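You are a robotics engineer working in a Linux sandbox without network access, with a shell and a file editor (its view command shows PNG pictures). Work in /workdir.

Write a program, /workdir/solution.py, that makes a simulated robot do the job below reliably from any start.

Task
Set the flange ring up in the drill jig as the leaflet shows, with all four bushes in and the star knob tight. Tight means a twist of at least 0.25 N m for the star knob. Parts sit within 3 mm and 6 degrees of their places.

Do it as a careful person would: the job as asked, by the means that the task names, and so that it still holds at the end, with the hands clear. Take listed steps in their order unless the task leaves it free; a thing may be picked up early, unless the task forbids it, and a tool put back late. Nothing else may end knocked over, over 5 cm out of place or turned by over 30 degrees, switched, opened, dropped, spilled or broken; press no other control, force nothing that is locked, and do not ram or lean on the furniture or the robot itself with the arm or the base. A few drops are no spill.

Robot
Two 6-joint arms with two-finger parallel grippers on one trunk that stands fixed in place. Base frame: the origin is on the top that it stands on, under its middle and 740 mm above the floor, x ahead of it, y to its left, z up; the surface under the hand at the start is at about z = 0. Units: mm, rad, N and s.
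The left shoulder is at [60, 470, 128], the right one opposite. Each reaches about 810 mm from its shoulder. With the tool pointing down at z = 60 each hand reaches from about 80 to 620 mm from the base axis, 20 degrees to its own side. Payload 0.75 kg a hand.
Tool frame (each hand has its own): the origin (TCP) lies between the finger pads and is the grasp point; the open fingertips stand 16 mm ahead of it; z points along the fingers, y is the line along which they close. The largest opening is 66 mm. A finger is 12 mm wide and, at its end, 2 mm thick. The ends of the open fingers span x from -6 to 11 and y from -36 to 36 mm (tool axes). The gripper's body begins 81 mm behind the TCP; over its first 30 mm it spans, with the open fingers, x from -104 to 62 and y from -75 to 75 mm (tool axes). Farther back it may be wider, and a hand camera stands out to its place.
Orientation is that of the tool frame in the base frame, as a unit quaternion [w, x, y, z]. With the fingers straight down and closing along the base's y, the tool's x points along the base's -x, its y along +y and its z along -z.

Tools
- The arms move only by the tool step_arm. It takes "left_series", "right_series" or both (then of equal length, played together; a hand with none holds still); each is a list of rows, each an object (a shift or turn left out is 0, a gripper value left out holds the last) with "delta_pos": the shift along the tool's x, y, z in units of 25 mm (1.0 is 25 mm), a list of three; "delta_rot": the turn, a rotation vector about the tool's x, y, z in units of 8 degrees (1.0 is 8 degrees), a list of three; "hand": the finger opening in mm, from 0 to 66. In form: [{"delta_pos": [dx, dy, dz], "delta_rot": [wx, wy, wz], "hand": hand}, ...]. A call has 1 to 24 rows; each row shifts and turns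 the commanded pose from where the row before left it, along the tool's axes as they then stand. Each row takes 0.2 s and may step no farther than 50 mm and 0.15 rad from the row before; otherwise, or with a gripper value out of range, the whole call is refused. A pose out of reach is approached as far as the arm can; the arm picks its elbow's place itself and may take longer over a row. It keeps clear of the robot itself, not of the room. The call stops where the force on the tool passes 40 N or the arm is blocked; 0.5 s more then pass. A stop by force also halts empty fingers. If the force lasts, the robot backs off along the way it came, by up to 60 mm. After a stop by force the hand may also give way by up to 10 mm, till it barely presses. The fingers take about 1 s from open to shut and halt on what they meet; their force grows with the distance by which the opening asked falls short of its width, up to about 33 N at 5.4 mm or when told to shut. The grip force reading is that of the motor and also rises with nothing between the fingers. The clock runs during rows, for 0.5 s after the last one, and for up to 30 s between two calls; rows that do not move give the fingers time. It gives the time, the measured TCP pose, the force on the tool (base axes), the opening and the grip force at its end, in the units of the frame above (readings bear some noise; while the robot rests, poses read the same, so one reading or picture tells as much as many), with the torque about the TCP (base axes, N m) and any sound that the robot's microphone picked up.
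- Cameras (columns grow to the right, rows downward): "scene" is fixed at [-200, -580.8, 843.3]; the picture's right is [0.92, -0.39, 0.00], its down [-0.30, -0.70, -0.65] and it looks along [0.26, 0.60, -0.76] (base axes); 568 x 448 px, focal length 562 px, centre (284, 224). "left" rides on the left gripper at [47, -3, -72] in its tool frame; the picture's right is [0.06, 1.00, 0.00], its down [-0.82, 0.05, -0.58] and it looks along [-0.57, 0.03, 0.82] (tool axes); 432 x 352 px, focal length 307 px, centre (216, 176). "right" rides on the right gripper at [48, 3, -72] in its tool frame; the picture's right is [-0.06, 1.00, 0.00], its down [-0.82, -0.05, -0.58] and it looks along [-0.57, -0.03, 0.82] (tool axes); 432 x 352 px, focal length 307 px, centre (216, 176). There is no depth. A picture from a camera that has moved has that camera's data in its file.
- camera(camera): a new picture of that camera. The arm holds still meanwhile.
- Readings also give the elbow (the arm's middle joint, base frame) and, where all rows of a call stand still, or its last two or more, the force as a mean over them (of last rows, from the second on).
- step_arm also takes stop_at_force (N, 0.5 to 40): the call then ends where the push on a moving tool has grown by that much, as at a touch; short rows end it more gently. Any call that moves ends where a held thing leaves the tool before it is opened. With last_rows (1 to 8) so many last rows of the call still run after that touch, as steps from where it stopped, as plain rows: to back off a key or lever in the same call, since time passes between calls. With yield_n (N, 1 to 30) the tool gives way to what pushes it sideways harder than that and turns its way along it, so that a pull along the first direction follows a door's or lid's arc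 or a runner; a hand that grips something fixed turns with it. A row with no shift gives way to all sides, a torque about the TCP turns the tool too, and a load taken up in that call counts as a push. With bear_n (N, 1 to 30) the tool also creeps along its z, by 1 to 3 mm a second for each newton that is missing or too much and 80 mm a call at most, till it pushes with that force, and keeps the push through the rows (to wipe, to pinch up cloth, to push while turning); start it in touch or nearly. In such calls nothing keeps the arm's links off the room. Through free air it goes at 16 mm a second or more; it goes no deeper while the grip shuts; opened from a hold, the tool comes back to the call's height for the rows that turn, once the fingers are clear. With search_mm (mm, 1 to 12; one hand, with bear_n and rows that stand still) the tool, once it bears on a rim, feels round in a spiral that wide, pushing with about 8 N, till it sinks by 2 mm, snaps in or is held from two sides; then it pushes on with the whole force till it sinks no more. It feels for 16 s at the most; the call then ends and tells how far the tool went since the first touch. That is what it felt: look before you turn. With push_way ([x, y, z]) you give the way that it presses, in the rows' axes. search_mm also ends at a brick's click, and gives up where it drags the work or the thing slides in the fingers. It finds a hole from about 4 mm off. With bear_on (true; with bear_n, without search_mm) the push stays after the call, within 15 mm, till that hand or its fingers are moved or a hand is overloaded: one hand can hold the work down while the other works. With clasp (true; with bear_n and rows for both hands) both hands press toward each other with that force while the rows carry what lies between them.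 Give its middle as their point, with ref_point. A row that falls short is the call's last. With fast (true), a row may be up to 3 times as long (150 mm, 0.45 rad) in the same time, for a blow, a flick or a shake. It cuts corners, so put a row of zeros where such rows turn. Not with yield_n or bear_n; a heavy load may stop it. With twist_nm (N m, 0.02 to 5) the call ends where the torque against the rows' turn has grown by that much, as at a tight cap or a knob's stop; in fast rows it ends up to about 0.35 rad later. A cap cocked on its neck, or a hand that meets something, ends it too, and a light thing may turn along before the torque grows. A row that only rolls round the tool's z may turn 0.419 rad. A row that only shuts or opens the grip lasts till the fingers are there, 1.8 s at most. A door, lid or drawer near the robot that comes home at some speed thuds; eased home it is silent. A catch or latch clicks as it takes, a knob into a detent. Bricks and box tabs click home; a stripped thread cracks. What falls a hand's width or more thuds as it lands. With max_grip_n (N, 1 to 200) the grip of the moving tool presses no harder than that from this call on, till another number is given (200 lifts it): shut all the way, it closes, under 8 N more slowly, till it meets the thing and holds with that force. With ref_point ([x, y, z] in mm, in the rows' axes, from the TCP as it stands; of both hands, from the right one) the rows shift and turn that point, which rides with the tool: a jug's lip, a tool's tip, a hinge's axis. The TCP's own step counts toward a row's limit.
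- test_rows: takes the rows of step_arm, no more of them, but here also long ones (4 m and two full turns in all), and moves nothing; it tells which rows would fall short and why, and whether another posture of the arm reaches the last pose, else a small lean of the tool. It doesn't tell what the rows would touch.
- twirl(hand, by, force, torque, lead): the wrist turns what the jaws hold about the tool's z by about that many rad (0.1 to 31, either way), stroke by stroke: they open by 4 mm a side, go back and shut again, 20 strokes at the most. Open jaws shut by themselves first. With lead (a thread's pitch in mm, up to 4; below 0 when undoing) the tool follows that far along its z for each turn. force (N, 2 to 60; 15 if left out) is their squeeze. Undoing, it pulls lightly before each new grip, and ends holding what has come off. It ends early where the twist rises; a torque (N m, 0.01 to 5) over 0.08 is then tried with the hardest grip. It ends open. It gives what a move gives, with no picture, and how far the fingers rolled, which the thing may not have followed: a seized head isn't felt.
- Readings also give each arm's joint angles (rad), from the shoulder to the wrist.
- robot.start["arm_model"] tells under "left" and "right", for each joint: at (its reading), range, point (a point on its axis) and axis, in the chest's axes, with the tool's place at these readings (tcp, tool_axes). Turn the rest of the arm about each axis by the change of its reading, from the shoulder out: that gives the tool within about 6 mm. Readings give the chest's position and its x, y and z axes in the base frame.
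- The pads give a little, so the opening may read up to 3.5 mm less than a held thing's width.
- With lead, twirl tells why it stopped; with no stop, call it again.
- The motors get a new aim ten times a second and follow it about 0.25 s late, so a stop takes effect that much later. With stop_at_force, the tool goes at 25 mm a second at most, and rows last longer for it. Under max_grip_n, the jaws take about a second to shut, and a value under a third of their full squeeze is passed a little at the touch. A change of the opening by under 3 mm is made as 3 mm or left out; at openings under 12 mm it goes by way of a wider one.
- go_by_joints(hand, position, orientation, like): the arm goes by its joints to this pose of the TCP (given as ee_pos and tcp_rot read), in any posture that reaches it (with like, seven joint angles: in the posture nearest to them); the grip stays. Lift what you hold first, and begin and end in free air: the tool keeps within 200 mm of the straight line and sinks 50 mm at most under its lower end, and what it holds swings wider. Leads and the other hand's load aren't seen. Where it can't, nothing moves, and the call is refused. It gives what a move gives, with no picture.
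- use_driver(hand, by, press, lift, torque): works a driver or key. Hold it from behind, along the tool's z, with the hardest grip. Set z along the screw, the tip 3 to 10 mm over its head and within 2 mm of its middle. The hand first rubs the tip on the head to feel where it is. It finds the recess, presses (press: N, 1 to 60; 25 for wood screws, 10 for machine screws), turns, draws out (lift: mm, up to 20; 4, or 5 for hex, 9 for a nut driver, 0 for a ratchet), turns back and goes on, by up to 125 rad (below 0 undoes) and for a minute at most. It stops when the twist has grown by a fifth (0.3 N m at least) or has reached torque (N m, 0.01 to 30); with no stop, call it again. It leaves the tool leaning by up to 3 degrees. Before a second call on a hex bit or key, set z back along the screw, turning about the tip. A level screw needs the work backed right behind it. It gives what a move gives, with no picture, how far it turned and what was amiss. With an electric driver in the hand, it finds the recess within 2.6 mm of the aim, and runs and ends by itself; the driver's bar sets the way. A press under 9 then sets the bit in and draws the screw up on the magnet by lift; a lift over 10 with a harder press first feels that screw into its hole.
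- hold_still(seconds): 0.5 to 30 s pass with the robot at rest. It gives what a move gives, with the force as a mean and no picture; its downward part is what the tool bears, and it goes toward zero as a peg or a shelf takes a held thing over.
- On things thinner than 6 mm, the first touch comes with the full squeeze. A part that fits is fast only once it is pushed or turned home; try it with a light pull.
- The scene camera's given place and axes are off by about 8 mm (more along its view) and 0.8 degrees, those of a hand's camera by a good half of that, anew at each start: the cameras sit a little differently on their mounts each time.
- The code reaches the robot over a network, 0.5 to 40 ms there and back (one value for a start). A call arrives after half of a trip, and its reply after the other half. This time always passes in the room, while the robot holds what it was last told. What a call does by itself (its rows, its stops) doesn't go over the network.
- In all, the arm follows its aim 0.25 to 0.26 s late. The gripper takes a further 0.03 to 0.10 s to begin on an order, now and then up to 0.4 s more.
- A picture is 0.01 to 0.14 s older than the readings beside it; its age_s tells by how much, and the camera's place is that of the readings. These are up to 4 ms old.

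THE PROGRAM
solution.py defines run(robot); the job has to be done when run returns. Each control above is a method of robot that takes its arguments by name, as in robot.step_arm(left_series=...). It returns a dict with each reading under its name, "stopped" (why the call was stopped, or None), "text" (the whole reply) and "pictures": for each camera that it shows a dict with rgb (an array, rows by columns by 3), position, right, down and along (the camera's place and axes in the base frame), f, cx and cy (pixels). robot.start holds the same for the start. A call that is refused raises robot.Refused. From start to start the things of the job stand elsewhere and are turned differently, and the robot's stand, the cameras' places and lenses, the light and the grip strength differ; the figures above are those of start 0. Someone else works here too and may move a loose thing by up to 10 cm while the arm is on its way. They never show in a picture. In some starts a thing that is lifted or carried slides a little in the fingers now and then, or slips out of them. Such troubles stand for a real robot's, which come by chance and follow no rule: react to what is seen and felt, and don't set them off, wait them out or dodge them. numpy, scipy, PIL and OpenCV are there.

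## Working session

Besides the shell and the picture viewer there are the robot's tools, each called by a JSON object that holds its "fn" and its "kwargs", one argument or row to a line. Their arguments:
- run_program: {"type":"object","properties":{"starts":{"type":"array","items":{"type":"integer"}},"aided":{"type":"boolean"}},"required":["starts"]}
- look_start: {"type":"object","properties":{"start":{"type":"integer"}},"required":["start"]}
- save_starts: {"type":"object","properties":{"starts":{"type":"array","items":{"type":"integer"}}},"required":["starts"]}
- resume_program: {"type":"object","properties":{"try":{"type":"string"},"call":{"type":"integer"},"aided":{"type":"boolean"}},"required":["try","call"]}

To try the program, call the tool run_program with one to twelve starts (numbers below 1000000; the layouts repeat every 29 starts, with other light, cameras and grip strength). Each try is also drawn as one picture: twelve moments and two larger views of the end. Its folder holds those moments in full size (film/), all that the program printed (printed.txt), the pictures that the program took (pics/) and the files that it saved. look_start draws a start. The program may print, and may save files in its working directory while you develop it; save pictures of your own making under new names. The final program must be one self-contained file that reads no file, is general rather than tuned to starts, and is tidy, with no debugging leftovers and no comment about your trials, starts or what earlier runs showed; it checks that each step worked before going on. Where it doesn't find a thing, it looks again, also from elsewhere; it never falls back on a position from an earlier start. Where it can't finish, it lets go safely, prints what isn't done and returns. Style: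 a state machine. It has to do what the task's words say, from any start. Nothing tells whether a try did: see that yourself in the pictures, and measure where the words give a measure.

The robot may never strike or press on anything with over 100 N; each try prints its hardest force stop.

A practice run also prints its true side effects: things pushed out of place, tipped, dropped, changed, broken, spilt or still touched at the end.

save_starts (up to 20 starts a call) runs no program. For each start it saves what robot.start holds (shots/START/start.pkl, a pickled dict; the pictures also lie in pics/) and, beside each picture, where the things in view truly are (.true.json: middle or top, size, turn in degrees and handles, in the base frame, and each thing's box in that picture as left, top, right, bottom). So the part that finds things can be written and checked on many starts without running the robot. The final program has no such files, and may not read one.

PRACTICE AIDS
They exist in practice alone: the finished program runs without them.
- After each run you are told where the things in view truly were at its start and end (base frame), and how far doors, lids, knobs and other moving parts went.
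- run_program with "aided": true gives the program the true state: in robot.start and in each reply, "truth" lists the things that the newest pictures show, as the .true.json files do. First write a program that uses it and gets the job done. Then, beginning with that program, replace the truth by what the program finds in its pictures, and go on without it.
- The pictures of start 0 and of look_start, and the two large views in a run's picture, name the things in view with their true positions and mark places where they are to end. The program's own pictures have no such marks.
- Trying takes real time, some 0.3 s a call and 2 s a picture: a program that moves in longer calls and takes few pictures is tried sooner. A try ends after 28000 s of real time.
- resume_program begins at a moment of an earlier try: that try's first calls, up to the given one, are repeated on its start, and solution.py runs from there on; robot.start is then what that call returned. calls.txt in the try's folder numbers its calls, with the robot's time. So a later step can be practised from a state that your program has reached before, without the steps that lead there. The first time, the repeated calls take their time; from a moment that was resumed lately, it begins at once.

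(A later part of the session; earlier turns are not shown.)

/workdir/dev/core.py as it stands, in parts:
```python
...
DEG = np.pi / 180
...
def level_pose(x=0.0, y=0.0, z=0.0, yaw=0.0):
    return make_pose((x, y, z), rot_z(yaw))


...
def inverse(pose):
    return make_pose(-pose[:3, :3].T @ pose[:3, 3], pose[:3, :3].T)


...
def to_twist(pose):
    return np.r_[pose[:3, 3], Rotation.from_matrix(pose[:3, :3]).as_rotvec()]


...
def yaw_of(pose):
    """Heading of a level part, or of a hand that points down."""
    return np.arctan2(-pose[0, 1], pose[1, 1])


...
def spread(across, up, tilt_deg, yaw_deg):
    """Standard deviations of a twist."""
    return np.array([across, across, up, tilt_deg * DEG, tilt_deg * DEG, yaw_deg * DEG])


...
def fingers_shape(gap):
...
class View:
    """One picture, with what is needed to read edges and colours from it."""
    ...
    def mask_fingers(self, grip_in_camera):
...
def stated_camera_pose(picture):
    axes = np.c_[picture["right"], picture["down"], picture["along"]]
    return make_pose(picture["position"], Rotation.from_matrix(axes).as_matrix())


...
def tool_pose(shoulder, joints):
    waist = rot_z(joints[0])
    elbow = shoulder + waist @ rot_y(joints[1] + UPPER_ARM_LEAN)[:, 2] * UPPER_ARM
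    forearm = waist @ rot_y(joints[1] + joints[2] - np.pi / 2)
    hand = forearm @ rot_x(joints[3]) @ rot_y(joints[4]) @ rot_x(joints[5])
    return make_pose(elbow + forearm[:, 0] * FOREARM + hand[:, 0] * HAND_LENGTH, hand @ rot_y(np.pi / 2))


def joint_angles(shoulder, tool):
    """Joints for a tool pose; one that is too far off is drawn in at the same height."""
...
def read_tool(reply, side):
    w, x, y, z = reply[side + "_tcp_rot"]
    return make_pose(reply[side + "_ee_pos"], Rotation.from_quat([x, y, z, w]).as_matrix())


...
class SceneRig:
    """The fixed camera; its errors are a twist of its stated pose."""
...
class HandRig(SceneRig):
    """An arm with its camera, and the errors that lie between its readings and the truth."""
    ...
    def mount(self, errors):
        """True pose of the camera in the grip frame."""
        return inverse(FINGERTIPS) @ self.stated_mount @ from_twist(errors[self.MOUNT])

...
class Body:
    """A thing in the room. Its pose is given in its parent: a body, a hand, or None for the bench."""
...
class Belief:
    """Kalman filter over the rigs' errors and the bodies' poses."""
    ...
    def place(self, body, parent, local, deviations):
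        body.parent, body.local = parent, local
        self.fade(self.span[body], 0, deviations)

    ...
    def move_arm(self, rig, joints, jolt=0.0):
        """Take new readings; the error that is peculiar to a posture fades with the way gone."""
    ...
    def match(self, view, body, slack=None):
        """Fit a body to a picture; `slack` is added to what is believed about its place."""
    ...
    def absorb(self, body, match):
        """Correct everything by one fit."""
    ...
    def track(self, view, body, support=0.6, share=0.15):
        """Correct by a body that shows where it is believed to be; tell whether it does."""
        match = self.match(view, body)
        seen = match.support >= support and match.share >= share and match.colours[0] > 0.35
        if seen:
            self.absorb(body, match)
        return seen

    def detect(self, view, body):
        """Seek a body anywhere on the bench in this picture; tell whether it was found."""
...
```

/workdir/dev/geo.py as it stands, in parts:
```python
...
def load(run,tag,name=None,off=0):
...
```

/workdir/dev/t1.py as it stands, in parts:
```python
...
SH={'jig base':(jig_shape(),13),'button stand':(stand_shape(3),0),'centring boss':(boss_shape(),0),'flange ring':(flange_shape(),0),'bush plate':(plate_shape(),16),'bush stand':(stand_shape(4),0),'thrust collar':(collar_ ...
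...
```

View /workdir/start0/pics/000_scene.png

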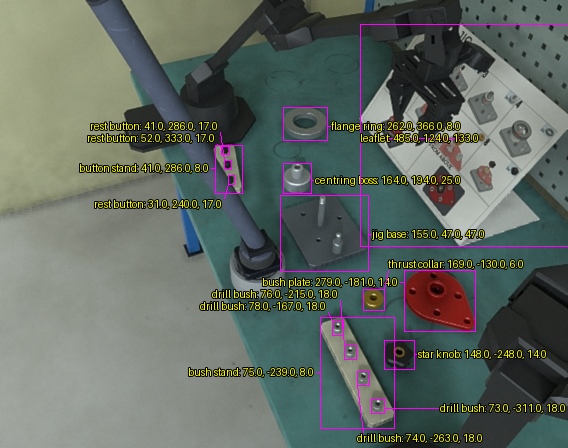

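```bash
cd /workdir && ls pics tmp runs/005_start20 runs/005_start20/pics runs/007_start20 | head -150; python3 - <<'E'
import json
for s in range(29):
    T={t['name']:t for t in json.load(open(f'shots/{s}/pics/000_scene.true.json'))['things']}
    print(s,' '.join(f"{n.split()[0][:3]}{n.split()[1][:2]}({T[n]['centre'][0]},{T[n]['centre'][1]},{T[n]['yaw']})" for n in ['jig base','button stand','centring boss','flange ring','bush plate','bush stand','thrust collar','star knob'] if n in T))
E
```

```text
pics:

runs/005_start20:
calls.txt
film
film.png
log.pkl
pics
printed.txt
solution.py

runs/005_start20/pics:
000_left.json
000_left.png
000_right.json
000_right.png
000_scene.json
000_scene.png
006_left.json
006_left.png
008_left.json
008_left.png
010_left.json
010_left.png
013_left.json
013_left.png
015_left.json
015_left.png
021_right.json
021_right.png
024_right.json
024_right.png
026_right.json
026_right.png
028_right.json
028_right.png
034_right.json
034_right.png
036_right.json
036_right.png
039_right.json
039_right.png
041_right.json
041_right.png
043_right.json
043_right.png
049_right.json
049_right.png
051_right.json
051_right.png
054_right.json
054_right.png
056_right.json
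056_right.png
058_right.json
058_right.png
064_right.json
064_right.png
066_right.json
066_right.png
069_right.json
069_right.png
071_right.json
071_right.png
073_right.json
073_right.png
079_left.json
079_left.png
081_left.json
081_left.png
084_left.json
084_left.png
086_left.json
086_left.png
088_left.json
088_left.png
094_left.json
094_left.png
096_left.json
096_left.png
099_left.json
099_left.png
101_left.json
101_left.png
103_left.json
103_left.png
109_left.json
109_left.png
111_left.json
111_left.png
114_left.json
114_left.png
116_left.json
116_left.png
118_left.json
118_left.png
124_left.json
124_left.png
126_left.json
126_left.png
129_left.json
129_left.png
131_left.json
131_left.png
133_left.json
133_left.png

runs/007_start20:
calls.txt
film
film.png
log.pkl
pics
printed.txt
solution.py

tmp:
a.png
b.png
jv13.pkl
jv20.pkl
jv3.pkl
jv7.pkl
m0.png
m1.png
m2.png
m3.png
m4.png
o0
0 jigba(155.0,47.0,-90.0) butst(41.0,286.0,-103.0) cenbo(164.0,194.0,-85.0) flari(262.0,366.0,-90.0) buspl(279.0,-181.0,-74.0) busst(75.0,-239.0,-92.0) thrco(169.0,-130.0,-64.0) stakn(148.0,-248.0,-79.0)
1 jigba(145.0,53.0,90.0) butst(281.0,-145.0,87.0) cenbo(144.0,-168.0,83.0) flari(7.0,-277.0,82.0) buspl(34.0,289.0,84.0) busst(285.0,175.0,95.0) thrco(141.0,200.0,95.0) stakn(227.0,396.0,123.0)
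2 jigba(155.0,47.0,-90.0) cenbo(175.0,257.0,-85.0) flari(286.0,258.0,-90.0) buspl(242.0,-161.0,-91.0) thrco(138.0,-121.0,-69.0) stakn(164.0,-290.0,-72.0)
3 jigba(155.0,47.0,-90.0) cenbo(154.0,233.0,-67.0) flari(280.0,229.0,-91.0) buspl(264.0,-162.0,-60.0) busst(10.0,-178.0,-97.0) thrco(269.0,-29.0,-112.0) stakn(138.0,-191.0,-114.0)
4 jigba(145.0,-47.0,90.0) butst(290.0,-222.0,118.0) cenbo(157.0,-185.0,85.0) flari(27.0,-251.0,73.0) buspl(23.0,166.0,99.0) busst(269.0,159.0,118.0) thrco(142.0,151.0,89.0) stakn(154.0,251.0,97.0)
5 jigba(155.0,47.0,-90.0) butst(42.0,252.0,-112.0) cenbo(144.0,237.0,-85.0) flari(284.0,299.0,-66.0) buspl(250.0,-137.0,-70.0) busst(42.0,-197.0,-112.0) thrco(141.0,-136.0,-86.0) stakn(255.0,-273.0,-75.0)
6 jigba(145.0,-47.0,90.0) butst(253.0,-212.0,116.0) cenbo(63.0,-181.0,100.0) flari(28.0,-300.0,97.0) buspl(21.0,195.0,106.0) busst(289.0,169.0,102.0) thrco(157.0,183.0,114.0) stakn(169.0,281.0,102.0)
7 jigba(145.0,-47.0,90.0) butst(229.0,-250.0,76.0) cenbo(-4.0,-102.0,92.0) flari(8.0,-305.0,98.0) buspl(29.0,172.0,117.0) busst(283.0,70.0,99.0) thrco(202.0,92.0,56.0) stakn(225.0,275.0,126.0)
8 jigba(145.0,-47.0,90.0) butst(289.0,-181.0,127.0) cenbo(157.0,-211.0,107.0) flari(8.0,-257.0,78.0) buspl(33.0,167.0,98.0) busst(291.0,81.0,69.0) thrco(167.0,79.0,122.0) stakn(225.0,235.0,95.0)
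9 jigba(145.0,-47.0,90.0) butst(257.0,-240.0,76.0) cenbo(138.0,-237.0,112.0) flari(20.0,-236.0,74.0) buspl(19.0,179.0,111.0) busst(268.0,89.0,90.0) thrco(148.0,172.0,87.0)
10 jigba(155.0,47.0,-90.0) cenbo(151.0,274.0,-120.0) flari(288.0,330.0,-97.0) buspl(239.0,-220.0,-93.0) thrco(131.0,-117.0,-93.0) stakn(115.0,-306.0,-115.0)
11 jigba(155.0,47.0,-90.0) cenbo(258.0,245.0,-92.0) flari(193.0,366.0,-84.0) buspl(280.0,-180.0,-67.0) busst(1.0,-178.0,-77.0) thrco(113.0,-94.0,-51.0) stakn(143.0,-208.0,-89.0)
12 jigba(145.0,-47.0,90.0) butst(268.0,-301.0,70.0) cenbo(141.0,-237.0,74.0) flari(36.0,-298.0,89.0) buspl(23.0,172.0,100.0) busst(292.0,128.0,95.0) thrco(179.0,96.0,53.0) stakn(173.0,200.0,71.0)
13 jigba(145.0,3.0,90.0) butst(222.0,-212.0,70.0) cenbo(43.0,-143.0,65.0) flari(35.0,-297.0,105.0) buspl(21.0,189.0,108.0) busst(225.0,267.0,90.0) thrco(293.0,109.0,101.0) stakn(91.0,339.0,55.0)
14 jigba(145.0,-47.0,90.0) butst(325.0,-265.0,91.0) cenbo(160.0,-196.0,114.0) flari(17.0,-317.0,66.0) buspl(18.0,184.0,98.0) busst(269.0,171.0,111.0) thrco(158.0,169.0,83.0) stakn(150.0,288.0,73.0)
15 jigba(155.0,47.0,-90.0) butst(95.0,218.0,-65.0) cenbo(218.0,239.0,-92.0) flari(242.0,363.0,-63.0) buspl(243.0,-139.0,-75.0) busst(10.0,-165.0,-79.0) thrco(110.0,-132.0,-115.0) stakn(104.0,-284.0,-57.0)
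16 jigba(155.0,-53.0,-90.0) cenbo(273.0,35.0,-127.0) flari(275.0,251.0,-55.0) buspl(246.0,-266.0,-100.0) thrco(84.0,-220.0,-50.0) stakn(116.0,-303.0,-62.0)
17 jigba(145.0,-47.0,90.0) butst(283.0,-168.0,107.0) cenbo(22.0,-121.0,56.0) flari(5.0,-256.0,105.0) buspl(45.0,150.0,79.0) busst(281.0,162.0,115.0) thrco(167.0,150.0,96.0) stakn(112.0,310.0,73.0)
18 jigba(155.0,-53.0,-90.0) cenbo(271.0,16.0,-104.0) flari(169.0,272.0,-95.0) buspl(271.0,-251.0,-55.0) thrco(108.0,-203.0,-100.0) stakn(127.0,-283.0,-80.0)
19 jigba(145.0,-47.0,90.0) butst(326.0,-204.0,88.0) cenbo(135.0,-263.0,106.0) flari(15.0,-259.0,65.0) buspl(42.0,205.0,110.0) busst(264.0,89.0,95.0) thrco(149.0,117.0,91.0) stakn(163.0,207.0,93.0)
20 jigba(145.0,53.0,90.0) butst(280.0,-167.0,82.0) cenbo(138.0,-119.0,100.0) flari(134.0,-286.0,80.0) buspl(42.0,281.0,101.0) busst(329.0,237.0,92.0) thrco(156.0,192.0,76.0) stakn(168.0,302.0,54.0)
21 jigba(145.0,-47.0,90.0) butst(270.0,-241.0,82.0) cenbo(164.0,-242.0,103.0) flari(24.0,-262.0,77.0) buspl(17.0,186.0,111.0) busst(302.0,124.0,107.0) thrco(216.0,150.0,69.0) stakn(169.0,246.0,95.0)
22 jigba(145.0,-47.0,90.0) butst(298.0,-268.0,79.0) cenbo(143.0,-208.0,106.0) flari(17.0,-260.0,82.0) buspl(45.0,191.0,112.0) busst(284.0,129.0,82.0) thrco(186.0,116.0,58.0) stakn(203.0,275.0,89.0)
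23 jigba(145.0,53.0,90.0) butst(282.0,-122.0,121.0) cenbo(151.0,-137.0,107.0) flari(131.0,-263.0,100.0) buspl(46.0,303.0,99.0) busst(275.0,186.0,83.0) thrco(183.0,216.0,58.0) stakn(233.0,374.0,61.0)
24 jigba(145.0,3.0,90.0) butst(295.0,-167.0,106.0) cenbo(142.0,-172.0,81.0) flari(-2.0,-280.0,81.0) buspl(40.0,189.0,134.0) thrco(190.0,149.0,74.0) stakn(69.0,338.0,85.0)
25 jigba(155.0,47.0,-90.0) cenbo(304.0,220.0,-75.0) flari(231.0,378.0,-115.0) buspl(256.0,-146.0,-67.0) thrco(115.0,-177.0,-73.0) stakn(112.0,-281.0,-122.0)
26 jigba(155.0,47.0,-90.0) cenbo(147.0,205.0,-72.0) flari(276.0,376.0,-77.0) buspl(259.0,-196.0,-95.0) thrco(135.0,-186.0,-80.0) stakn(143.0,-271.0,-96.0)
27 jigba(145.0,-47.0,90.0) butst(229.0,-296.0,55.0) cenbo(6.0,-132.0,81.0) flari(17.0,-283.0,54.0) buspl(29.0,190.0,109.0) busst(299.0,169.0,73.0) thrco(174.0,111.0,61.0) stakn(203.0,305.0,107.0)
28 jigba(145.0,-47.0,90.0) butst(296.0,-191.0,75.0) cenbo(133.0,-204.0,98.0) flari(11.0,-274.0,87.0) buspl(29.0,210.0,120.0) busst(253.0,206.0,99.0) thrco(258.0,41.0,59.0) stakn(160.0,232.0,111.0)
```

```bash
cd /workdir/dev && export OMP_NUM_THREADS=1 && cat > t2.py <<'E'
from core import *
import pickle,json,time,sys
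from t1 import SH
np.set_printoptions(precision=2,suppress=True,linewidth=200)
L=pickle.load(open(sys.argv[1],'rb'))
d=L[0]['r'] if 'r' in L[0] else L[0]['start']
rig=SceneRig();H={h:HandRig(h,d) for h in('left','right')};B={n:Body(n,SH[n][0]) for n in SH};b=Belief([rig,*H.values()],list(B.values()))
v=View(d['pictures']['scene'],rig);rig.stated=v.stated
for x in B.values(): print(x.name,b.detect(v,x))
for h in H.values():
    v=View(d['pictures'][h.name],h,66);f=Body('f',fingers_shape(d[h.name+'_finger_gap']));f.parent=h;f.local=np.eye(4);print(b.track(v,f),h.errors[:6])
for e in L:
    if e['kind']!='pic' or e['h']=='scene': continue
    h=H[e['h']];t0=time.time()
    pic=e['r']['pictures'][h.name]
    b.move_arm(h,joint_angles(h.shoulder,stated_camera_pose(pic)@inverse(h.stated_mount)))
    v=View(pic,h,e['last'][h.name+'_finger_gap']);v.mask_fingers(inverse(h.mount(h.errors)))
    m=b.match(v,B['jig base']);tw=to_twist(inverse(m.guess)@m.pose)
    ok=b.track(v,B['jig base'])
    print(h.name,e['tag'],ok,f's{m.support:.2f} sh{m.share:.2f}',m.colours,tw[:3],tw[3:]/DEG,f'{time.time()-t0:.2f}')
for h in H.values(): print(h.errors[:3],h.errors[3:12]/DEG,h.errors[12:15],h.errors[15:20]/DEG)
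print(B['jig base'].pose)
E
python3 t2.py ../runs/007_start20/log.pkl; tail -30 ../runs/007_start20/solution.py
```

```text
jig base True
button stand True
centring boss True
flange ring True
bush plate True
bush stand True
thrust collar True
star knob True
True [ 1.21 -2.12  4.13 -0.    0.01 -0.  ]
True [-0.6   5.05  5.69 -0.   -0.   -0.  ]
left jig base True s1.00 sh0.93 [0.98 0.88] [-5.4  32.57  6.88] [6.18 2.13 3.68] 0.16
left jig base True s1.00 sh0.99 [1.   0.97] [ 0.68 -1.24 -0.4 ] [ 0.02 -0.01  0.05] 0.07
left jig base True s1.00 sh0.70 [0.92 0.83] [-0.23 -0.65  0.07] [-0.16 -0.07  0.05] 0.06
left jig base True s1.00 sh0.90 [0.98 0.9 ] [-0.4  -0.12  0.04] [-0.08 -0.13 -0.03] 0.06
left jig base True s0.99 sh0.92 [0.98 0.93] [1.18 0.36 0.59] [ 0.1   0.03 -0.05] 0.07
left jig base True s0.99 sh1.00 [1.   0.97] [ 0.29 -0.48 -0.45] [-0.07 -0.06  0.06] 0.07
left jig base True s1.00 sh0.96 [1.   0.88] [-0.27  0.25  0.01] [-0.    0.06 -0.  ] 0.07
left jig base True s1.00 sh0.89 [0.95 0.97] [-0.25  0.47 -0.24] [ 0.03 -0.03 -0.02] 0.07
left jig base True s1.00 sh0.90 [0.95 0.87] [-0.45 -0.48  0.19] [-0.11  0.   -0.08] 0.07
left jig base True s0.99 sh0.84 [0.95 0.78] [ 0.27 -0.06  0.35] [ 0.01 -0.02  0.03] 0.06
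left jig base True s1.00 sh1.00 [1.   0.97] [ 0.42  0.08 -0.56] [-0.01 -0.02 -0.01] 0.07
left jig base True s0.99 sh0.92 [0.93 0.87] [-0.11 -0.3  -0.19] [-0.    0.08  0.06] 0.07
left jig base True s0.99 sh0.93 [0.96 0.93] [-0.24  0.34  1.2 ] [ 0.09  0.01 -0.04] 0.07
left jig base True s0.98 sh0.87 [0.99 0.87] [-0.15 -0.05  0.06] [-0.06  0.01  0.03] 0.07
left jig base True s0.99 sh0.92 [0.93 0.87] [0.2  0.27 0.55] [ 0.2   0.12 -0.02] 0.07
left jig base True s0.99 sh0.96 [0.98 0.97] [ 0.2  -0.09  0.05] [-0.04 -0.03  0.05] 0.07
left jig base True s1.00 sh0.89 [0.94 0.9 ] [0.4  0.48 0.05] [ 0.11 -0.06  0.06] 0.06
left jig base True s1.00 sh1.00 [1. 1.] [ 0.27 -0.38  0.4 ] [ 0.05 -0.01 -0.  ] 0.07
left jig base True s0.98 sh0.88 [0.98 0.72] [-0.22 -0.11 -0.24] [-0.06  0.09  0.02] 0.06
left jig base True s0.99 sh0.93 [0.99 0.83] [ 0.03 -0.07  0.22] [-0.01  0.    0.03] 0.06
left jig base True s1.00 sh0.89 [0.95 0.9 ] [-0.2  -0.46 -0.09] [-0.03  0.03 -0.08] 0.06
left jig base True s1.00 sh0.92 [0.98 0.93] [ 0.05  0.56 -0.34] [ 0.1  -0.01  0.05] 0.06
left jig base True s0.99 sh0.69 [0.95 0.75] [-0.53  0.07  0.3 ] [-0.02  0.05 -0.02] 0.06
left jig base True s0.99 sh0.72 [0.95 0.75] [ 0.22  0.19 -0.28] [ 0.01 -0.01 -0.  ] 0.06
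left jig base True s0.99 sh0.72 [0.98 0.75] [-0.16 -0.24  0.32] [-0.02  0.02 -0.  ] 0.06
left jig base True s0.99 sh0.72 [0.95 0.75] [ 0.21  0.18 -0.17] [ 0.   -0.02 -0.02] 0.06
right jig base True s1.00 sh1.00 [1.   0.92] [-17.37 -15.56  -5.37] [-3.12  1.89  2.9 ] 0.16
right jig base True s0.98 sh0.90 [0.96 0.78] [ 0.47 -0.31 -0.36] [-0.09  0.07 -0.02] 0.07
right jig base True s0.98 sh0.88 [0.94 0.82] [0.5  1.37 0.09] [ 0.1  -0.06  0.13] 0.06
right jig base True s1.00 sh0.91 [0.98 0.9 ] [0.64 1.03 1.1 ] [ 0.15 -0.03  0.08] 0.06
right jig base True s0.97 sh0.82 [0.94 0.86] [ 0.18  0.78 -0.22] [ 0.08 -0.06 -0.06] 0.06
right jig base True s0.99 sh0.95 [0.96 0.89] [-0.1  -0.29 -0.04] [-0.04  0.02 -0.04] 0.07
right jig base True s0.97 sh0.65 [0.88 0.83] [-0.57  1.    0.09] [0.15 0.12 0.07] 0.06
right jig base True s1.00 sh1.00 [0.96 0.92] [-0.06 -0.85 -0.34] [-0.08  0.01 -0.02] 0.06
right jig base True s0.99 sh1.00 [1.   0.78] [ 0.08  0.08 -0.19] [-0.02 -0.01  0.03] 0.06
right jig base True s0.99 sh0.92 [1.   0.75] [ 0.21 -0.   -0.24] [-0.05 -0.03 -0.02] 0.07
right jig base True s0.99 sh0.84 [0.92 0.87] [-0.26  0.64  0.14] [0.02 0.01 0.06] 0.07
right jig base True s1.00 sh1.00 [1.   0.92] [ 0.38 -0.49 -0.16] [-0.03 -0.03 -0.05] 0.06
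right jig base True s1.00 sh1.00 [0.94 0.85] [0.28 0.23 0.43] [ 0.04 -0.06  0.05] 0.06
right jig base True s1.00 sh0.96 [1.   0.93] [0.08 0.13 0.35] [ 0.03 -0.02  0.05] 0.06
right jig base True s0.99 sh1.00 [1.   0.74] [ 0.76 -0.12  0.33] [-0.02 -0.09  0.  ] 0.06
right jig base True s0.99 sh0.97 [0.97 0.9 ] [0.22 0.22 0.16] [ 0.03 -0.03  0.01] 0.06
right jig base True s1.00 sh1.00 [0.93 0.69] [0.38 0.02 0.23] [ 0.02 -0.03 -0.02] 0.06
right jig base True s0.99 sh0.95 [1.   0.78] [ 0.23 -0.34 -0.26] [-0.03  0.09 -0.02] 0.06
right jig base True s0.99 sh0.96 [1.   0.85] [-0.26 -0.08 -0.33] [-0.04  0.09  0.06] 0.07
right jig base True s0.99 sh0.88 [0.97 0.75] [ 0.26  0.05 -0.55] [-0.01 -0.01 -0.06] 0.06
right jig base True s1.00 sh0.94 [0.94 0.72] [-0.42 -1.    0.54] [-0.    0.02 -0.14] 0.06
right jig base True s1.00 sh1.00 [1.   0.82] [ 0.4  -0.35  0.21] [-0.09 -0.05  0.02] 0.06
right jig base True s0.97 sh0.88 [0.98 0.72] [ 0.17 -0.29 -0.08] [-0.02  0.01 -0.04] 0.06
right jig base True s0.99 sh0.89 [0.98 0.78] [ 0.27 -0.03  0.08] [-0.02 -0.03 -0.  ] 0.06
right jig base True s0.97 sh0.88 [0.98 0.75] [ 0.13 -0.23 -0.18] [-0.02  0.01  0.01] 0.06
right jig base True s1.00 sh0.90 [0.98 0.78] [0.11 0.05 0.13] [-0.01 -0.01 -0.  ] 0.06
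[ 1.48 -1.83  4.13] [ 0.13  0.14 -0.12 -1.82 -0.41  0.46  6.5  -0.25 -1.1 ] [ 0.78 -2.4   0.84] [ 0.87 -0.07 -0.01  0.03 -0.25]
[-0.72  5.64  5.68] [ 0.22 -0.04 -0.27 -0.75 -0.15  0.03  3.42 -1.75  1.98] [-0.49  1.65  3.53] [-0.27  0.12 -0.   -0.06 -0.08]
[[ -0.01  -1.     0.   147.04]
 [  1.    -0.01  -0.    47.53]
 [  0.     0.     1.    -0.  ]
 [  0.     0.     0.     1.  ]]
def save(): pickle.dump(LOG,open('log.pkl','wb'))
import time
def run(robot):
    t0=time.time()
    T={t['name']:t for t in robot.start['truth']}
    L=Arm(robot,'left');R=Arm(robot,'right')
    LOG.append(dict(kind='start',r=robot.start))
    for A in (L,R): A.move([300,np.sign(SH[A.h][1])*400,240],ori(0))
    c=np.array(T['jig base']['centre']);c[2]=25
    rng=np.random.default_rng(1)
    for A in (L,R):
        sg=np.sign(SH[A.h][1])
        A.move([c[0],c[1]+sg*90,170],ori(-45*sg));A.goto(A.p,A.R)
        n=0
        while n<22:
            yaw=-sg*rng.uniform(25,140);big=n>=12
            Rr=Rot.from_rotvec(np.r_[rng.normal(0,.2 if big else .04,2),0]).as_matrix()@ori(yaw)
            a=rng.uniform(.4,.6);d=Rr@np.array([-np.sin(a),rng.uniform(-.1,.1),np.cos(a)])
            p=c-d*rng.uniform(190,320)-Rr@[47,0,-72]
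            q=ik(A.h,p,Rr)
            if p[2]<135 or np.hypot(*p[:2])<135 or q is None or q[2]<.7: continue
            n+=1
            r=A.move(p,Rr,quiet=True,step=25)
            if 'out of reach' in r['text']: A.goto([c[0]+20,c[1]+sg*90,170],ori(-45*sg))
            A.shot('jig base')
        p=np.array([c[0],c[1]+sg*50,140]);Rr=ori(-sg*80);A.move(p,Rr);q0=ik(A.h,p,Rr)
        for s in (1,-1,1,-1):
            A.play(A.rows(*fk(A.h,q0+s*np.array([.03,.04,-.04,.04,.04,.04])),n=2)+A.rows(p,Rr,n=4),quiet=True);A.shot('jig base')
        A.move([300,sg*400,240],ori(0))
    save();print(time.time()-t0)
```

```bash
cd /workdir/dev && export OMP_NUM_THREADS=1 && python3 - <<'E'
from core import *
import pickle
np.set_printoptions(precision=4,suppress=True,linewidth=200)
L=pickle.load(open('../runs/007_start20/log.pkl','rb'))
d=L[0]['r']
print(d['arm_model']['left']['range'])
H={h:HandRig(h,d) for h in('left','right')}
n=0
for e in L:
    if e['kind']=='pic':
        n+=1
        if n%9: continue
        h=H[e['h']];pic=e['r']['pictures'][h.name];r=e['last']
        print(r[h.name+'_ee_pos'],r[h.name+'_tcp_rot'],pic['position'],pic['right'],pic.get('age_s'))
        print(np.array(r[h.name+'_joint angles']),joint_angles(h.shoulder,read_tool(r,h.name)),joint_angles(h.shoulder,stated_camera_pose(pic)@inverse(h.stated_mount)),sep='\n')
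for s in (20,13,7,3):
  for e in pickle.load(open(f'../runs/007_start{s}/log.pkl','rb')):
    if e['kind']=='move' and 'reach' in e['r']['text']: print(e['p'],yaw_of(e['R'])/DEG,e['r']['text'][:400].split('time_s')[0])
E
tail -32 ../runs/008_start20/solution.py
```

```text
[[-3.05433, 3.05433], [-1.81514, 1.22173], [0.0, 0.0], [0.03491, 3.10669], [-3.05433, 3.05433], [-1.8326, 2.19911], [-3.05433, 3.05433]]
[91.9, 102.6, 148.9] [-0.008, 0.471, 0.882, 0.0] [ 65.1 140.2 219.7] [ 0.7967  0.6044 -0.0059] 0.023
[1.477 0.068 0.    1.754 0.014 1.33  0.492]
[-1.477   0.0686  1.7537 -0.0137  1.3282 -0.4926]
[-1.4768  0.0675  1.7562 -0.0132  1.3278 -0.4926]
[232.6, 152.9, 199.6] [0.022, 0.928, 0.37, -0.041] [270.3 192.9 265.2] [ 0.7284 -0.6851  0.0057] 0.02
[ 1.025 -0.01   0.     1.682  0.089  1.442 -1.372]
[-1.0236 -0.0111  1.6828 -0.089   1.4407  1.3695]
[-1.019  -0.0131  1.686  -0.088   1.4395  1.3762]
[147.4, -43.7, 208.9] [0.005, 0.746, -0.666, 0.005] [149.1 -90.5 280.4] [-0.9985 -0.0533  0.0001] 0.044
[ 1.37   0.272  0.     1.272 -0.003  1.611 -0.314]
[ 1.3702  0.2721  1.2732 -0.0036  1.6099 -0.3139]
[ 1.3734  0.2731  1.2718 -0.004   1.6101 -0.3113]
[140.9, -11.5, 137.1] [0.03, 0.763, -0.646, 0.0] [147.6 -56.1 209.1] [-0.9937 -0.1047  0.0419] 0.029
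[ 1.384  0.428  0.     1.278  0.028  1.491 -0.358]
[ 1.3835  0.4277  1.2763  0.0296  1.4899 -0.3562]
[ 1.3874  0.4276  1.2788  0.0279  1.4867 -0.3528]
[169.7, 12.1, 143.6] [0.066, 0.796, -0.591, 0.113] [171.8 -15.7 224.1] [-0.9706 -0.2362 -0.0457] 0.032
[ 1.403  0.695  0.     0.822 -0.147  1.845 -0.485]
[ 1.4037  0.694   0.8236 -0.1461  1.8435 -0.4845]
[ 1.4076  0.6977  0.8186 -0.1483  1.8465 -0.481 ]
        r=s.r.camera(camera=s.h);LOG.append(dict(kind='pic',h=s.h,r=r,last=s.last,tag=tag));return r
    def view(s,target,yaw,pitch,dist,tag=''):
        R=ori(yaw,pitch);d=R@np.array([-.5,0,.866])
        p=np.array(target)-d*dist-R@[47,0,-72]
        if s.move(p,R,quiet=True) is not None: s.shot(tag)
def save(): pickle.dump(LOG,open('log.pkl','wb'))
def run(robot):
    A=Arm(robot,'left');R=Arm(robot,'right')
    R.move([300,-400,240],ori(0),quiet=True)
    p0=np.array([170,40,150.]);R0=ori(-80)
    A.move(p0+[0,0,30],R0,quiet=True);A.last=robot.go_by_joints(hand='left',position=list(p0+[0,0,20]),orientation=toQ(R0));A.p=p0+[0,0,20]
    mid=np.array([0,20,6,0,0,0])*1e-3;half=np.array([3.5,18,5,5,4.5,6])*1e-3
    rng=np.random.default_rng(int(robot.start['left_ee_pos'][0]*10))
    def qm(): return ik('left',*A.meas())
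    def go(qs,**tag):
        rows=[]
        for q in qs: rows+=A.rows(*fk('left',q))
        q0=qm();A.play(rows,quiet=True);LOG[-1].update(tag,q0=q0,qs=qs,q1=qm())
    for rep in range(3):
      for mode in 'ABCDE':
        A.move(p0+[0,0,20],R0,quiet=True);z=0
        for k,dz in enumerate([0,8,1,0,0,1,8]):
            z-=dz;p=p0+np.r_[rng.normal(0,.8,2),z];qt=ik('left',p,R0);q=qm();s=np.clip((qt-q)/.0007,-1,1);d=qt-q
            if mode=='A': qs=[qt-mid+s*half]
            if mode=='B': qs=[q+d*f-mid+s*half for f in(.4,.8,.95,1)]
            if mode=='C': qs=[qt-mid+s*half*np.array([a,1,a,a,a,a]) for a in(1,-2,1.7,-1.4,1.1,-.8,.5,0)]
            if mode=='D': qs=[qt-mid+s*half*np.array([a,1,a,a,a,a]) for a in(1,-1.3,-1.3,1,1,-.7,-.7,0)]
            if mode=='E': qs=[q+d*f-mid+s*half for f in(.7,1,1,1)]+[qt-mid]
            go(qs,mode=mode,k=k,pt=p,qt=qt)
    for i in range(4):
        A.last=robot.hold_still(seconds=.5);A.note(True)
    save()
```

```bash
cd /workdir/dev && export OMP_NUM_THREADS=1 && python3 - <<'E'
from core import *
import pickle
np.set_printoptions(precision=2,suppress=True,linewidth=200)
for s in (20,13):
  L=pickle.load(open(f'../runs/007_start{s}/log.pkl','rb'))
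  d=L[0]['r']
  H={h:HandRig(h,d) for h in('left','right')}
  for h in H.values():
    D=[];E=[]
    for e in L:
      if e['kind']=='pic' and e['h']==h.name:
        pic=e['r']['pictures'][h.name];r=e['last']
        D.append(to_twist(inverse(h.stated_mount)@inverse(read_tool(r,h.name))@stated_camera_pose(pic))*[1,1,1,1e3,1e3,1e3])
        q=np.array(r[h.name+'_joint angles'])[[0,1,3,4,5,6]]*([-1,1,1,-1,1,-1] if h.name=='left' else 1)
        E.append(np.r_[to_twist(inverse(tool_pose(h.shoulder,q))@read_tool(r,h.name)),to_twist(inverse(tool_pose(h.shoulder,q)@h.stated_mount)@stated_camera_pose(pic))]*([1,1,1,1e3,1e3,1e3]*2))
    D=np.array(D);print(h.stated_mount[:3,3],D.mean(0),D.std(0));print('   ',np.mean(E,0),'\n   ',np.std(E,0))
  print(d['arm_model']['left']['axis'],d['arm_model']['right']['axis'])
E
```

```text
[ 46.72  -2.27 -70.44] [ 0.27 -0.88 -0.69  0.87  0.73  0.13] [0.28 0.46 0.32 0.63 0.9  1.17]
    [-0.07  0.04  0.06  0.02 -0.89 -1.07  0.26 -0.93 -0.6  -0.02  1.29 -0.78] 
    [0.27 0.22 0.25 0.96 0.93 1.14 0.27 0.5  0.41 1.07 0.78 1.13]
[ 48.4    2.51 -70.83] [ 1.34  0.51  0.66  0.32 -1.1  -1.08] [0.35 0.45 0.31 1.   1.25 1.22]
    [-0.06 -0.04  0.09 -0.02 -0.67  1.2   1.36  0.46  0.77 -0.35 -1.73 -0.06] 
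    [0.25 0.25 0.38 1.12 1.07 1.21 0.36 0.48 0.32 1.24 1.   1.1 ]
[[0.0, 0.0, -1.0], [0.1052, 0.9944, 0.0], [0.0, 0.0, 0.0], [0.1052, 0.9944, 0.0], [-0.9872, 0.1045, -0.1206], [0.1051, 0.9945, 0.0013], [0.0106, -0.0024, 0.9999]] [[0.0, 0.0, 1.0], [-0.0005, 1.0, 0.0], [0.0, 0.0, 0.0], [-0.0005, 1.0, 0.0], [0.9958, 0.0005, -0.091], [-0.0008, 1.0, -0.0028], [-0.0119, -0.0028, -0.9999]]
[ 48.06  -3.66 -70.43] [ 0.27  1.09  0.74  1.13 -0.26 -1.31] [0.36 0.34 0.19 1.1  1.02 0.95]
    [-0.03 -0.04 -0.05 -0.01 -1.06 -0.69  0.21  1.05  0.71  0.07  0.08 -1.91] 
    [0.24 0.28 0.28 1.09 1.   1.25 0.37 0.35 0.32 0.97 0.93 0.97]
[ 46.47   3.11 -70.43] [-1.26 -0.44 -0.57 -1.54 -2.46 -0.53] [0.21 0.35 0.22 0.8  0.94 0.94]
    [-0.11  0.09 -0.01  0.25 -1.04  0.06 -1.15 -0.44 -0.51 -2.59 -2.65 -0.6 ] 
    [0.28 0.24 0.28 1.25 1.06 1.41 0.23 0.33 0.34 0.95 0.92 0.95]
[[0.0, 0.0, -1.0], [0.2336, 0.9723, 0.0], [0.0, 0.0, 0.0], [0.2336, 0.9723, 0.0], [-0.9172, 0.2204, -0.332], [0.2338, 0.9723, -0.0005], [0.0103, -0.002, 0.9999]] [[0.0, 0.0, 1.0], [-0.0013, 1.0, 0.0], [0.0, 0.0, 0.0], [-0.0013, 1.0, 0.0], [0.996, 0.0013, -0.0896], [-0.0013, 1.0, 0.0], [-0.01, 0.0, -1.0]]
```

```bash
cd /workdir/dev && export OMP_NUM_THREADS=1 && cat > t3.py <<'E'
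from core import *
import pickle,json,time,sys
from t1 import SH
np.set_printoptions(precision=2,suppress=True,linewidth=200)
for s in (20,13,7,3):
 L=pickle.load(open(f'../runs/007_start{s}/log.pkl','rb'))
 for mode in 'CPJ':
  d=L[0]['r']
  rig=SceneRig();H={h:HandRig(h,d) for h in('left','right')};B={n:Body(n,SH[n][0]) for n in ['jig base']};b=Belief([rig,*H.values()],list(B.values()))
  t=[t for t in d['truth'] if t['name']=='jig base'][0]
  b.place(B['jig base'],None,level_pose(*t['centre'][:2],0,t['yaw']*DEG)@level_pose(-13),spread(10,.05,.05,2))
  for h in H.values():
    v=View(d['pictures'][h.name],h,66);f=Body('f',fingers_shape(d[h.name+'_finger_gap']));f.parent=h;f.local=np.eye(4);b.track(v,f)
  I=[];dt=[]
  for e in L:
    if e['kind']!='pic' or e['h']=='scene': continue
    h=H[e['h']];pic=e['r']['pictures'][h.name];r=e['last']
    q={'C':joint_angles(h.shoulder,stated_camera_pose(pic)@inverse(h.stated_mount)),'P':joint_angles(h.shoulder,read_tool(r,h.name)),'J':np.array(r[h.name+'_joint angles'])[[0,1,3,4,5,6]]*([-1,1,1,-1,1,-1] if h.name=='left' else 1)}[mode]
    b.move_arm(h,q)
    v=View(pic,h,e['last'][h.name+'_finger_gap']);v.mask_fingers(inverse(h.mount(h.errors)))
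    m=b.match(v,B['jig base']);I.append(to_twist(inverse(m.guess)@m.pose)/[1,1,1,DEG,DEG,DEG]);b.absorb(B['jig base'],m)
  I=np.array(I).reshape(2,26,6)[:,5:]
  print(s,mode,np.sqrt((I**2).mean((0,1))),[h.mount(h.errors)[:3,3] for h in H.values()])
print(e['r']['taken'],e['r']['text'],r['time_s'])
E
python3 t3.py; sed -n 5,12p ../runs/007_start20/calls.txt | cut -c1-200
```

```text
20 C [0.29 0.37 0.34 0.06 0.05 0.04] [array([ 43.13,  -0.73, -83.01]), array([ 37.78,   1.32, -86.43])]
20 P [0.3  0.27 0.3  0.05 0.04 0.04] [array([ 42.97,  -0.73, -83.16]), array([ 37.78,   1.35, -86.42])]
20 J [0.44 0.4  0.4  0.06 0.07 0.05] [array([ 43.01,  -0.66, -83.14]), array([ 37.88,   1.42, -86.35])]
13 C [0.33 0.41 0.31 0.06 0.05 0.06] [array([ 42.33,  -2.15, -86.48]), array([ 47.32,   0.34, -80.83])]
13 P [0.31 0.36 0.28 0.07 0.05 0.05] [array([ 42.47,  -1.99, -86.4 ]), array([ 47.25,   0.45, -80.93])]
13 J [0.43 0.54 0.4  0.07 0.06 0.07] [array([ 42.47,  -2.05, -86.4 ]), array([ 47.25,   0.41, -80.94])]
7 C [0.32 0.48 0.3  0.07 0.04 0.06] [array([ 43.12,  -2.67, -84.22]), array([ 45.04,   2.79, -91.14])]
7 P [0.3  0.39 0.33 0.07 0.05 0.06] [array([ 42.85,  -2.65, -84.46]), array([ 45.1 ,   2.78, -91.11])]
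7 J [0.45 0.53 0.55 0.08 0.08 0.06] [array([ 42.9 ,  -2.59, -84.43]), array([ 45.2 ,   2.78, -91.02])]
3 C [0.37 0.36 0.33 0.07 0.05 0.06] [array([ 42.95,  -5.02, -96.43]), array([ 48.57,   3.43, -95.22])]
3 P [0.28 0.37 0.24 0.07 0.05 0.06] [array([ 43.15,  -4.95, -96.33]), array([ 48.66,   3.41, -95.2 ])]
3 J [0.43 0.41 0.45 0.06 0.07 0.06] [array([ 43.19,  -5.08, -96.27]), array([ 48.67,   3.52, -95.17])]
5 7.0 s step_arm
6 7.0 s camera
7 8.6 s step_arm
8 8.6 s camera
9 10.8 s step_arm
10 10.8 s camera
11 12.2 s step_arm
12 12.2 s cameraTraceback (most recent call last):
  File "/workdir/dev/t3.py", line 24, in <module>
    print(e['r']['taken'],e['r']['text'],r['time_s'])
          ~~~~~~^^^^^^^^^
KeyError: 'taken'
```

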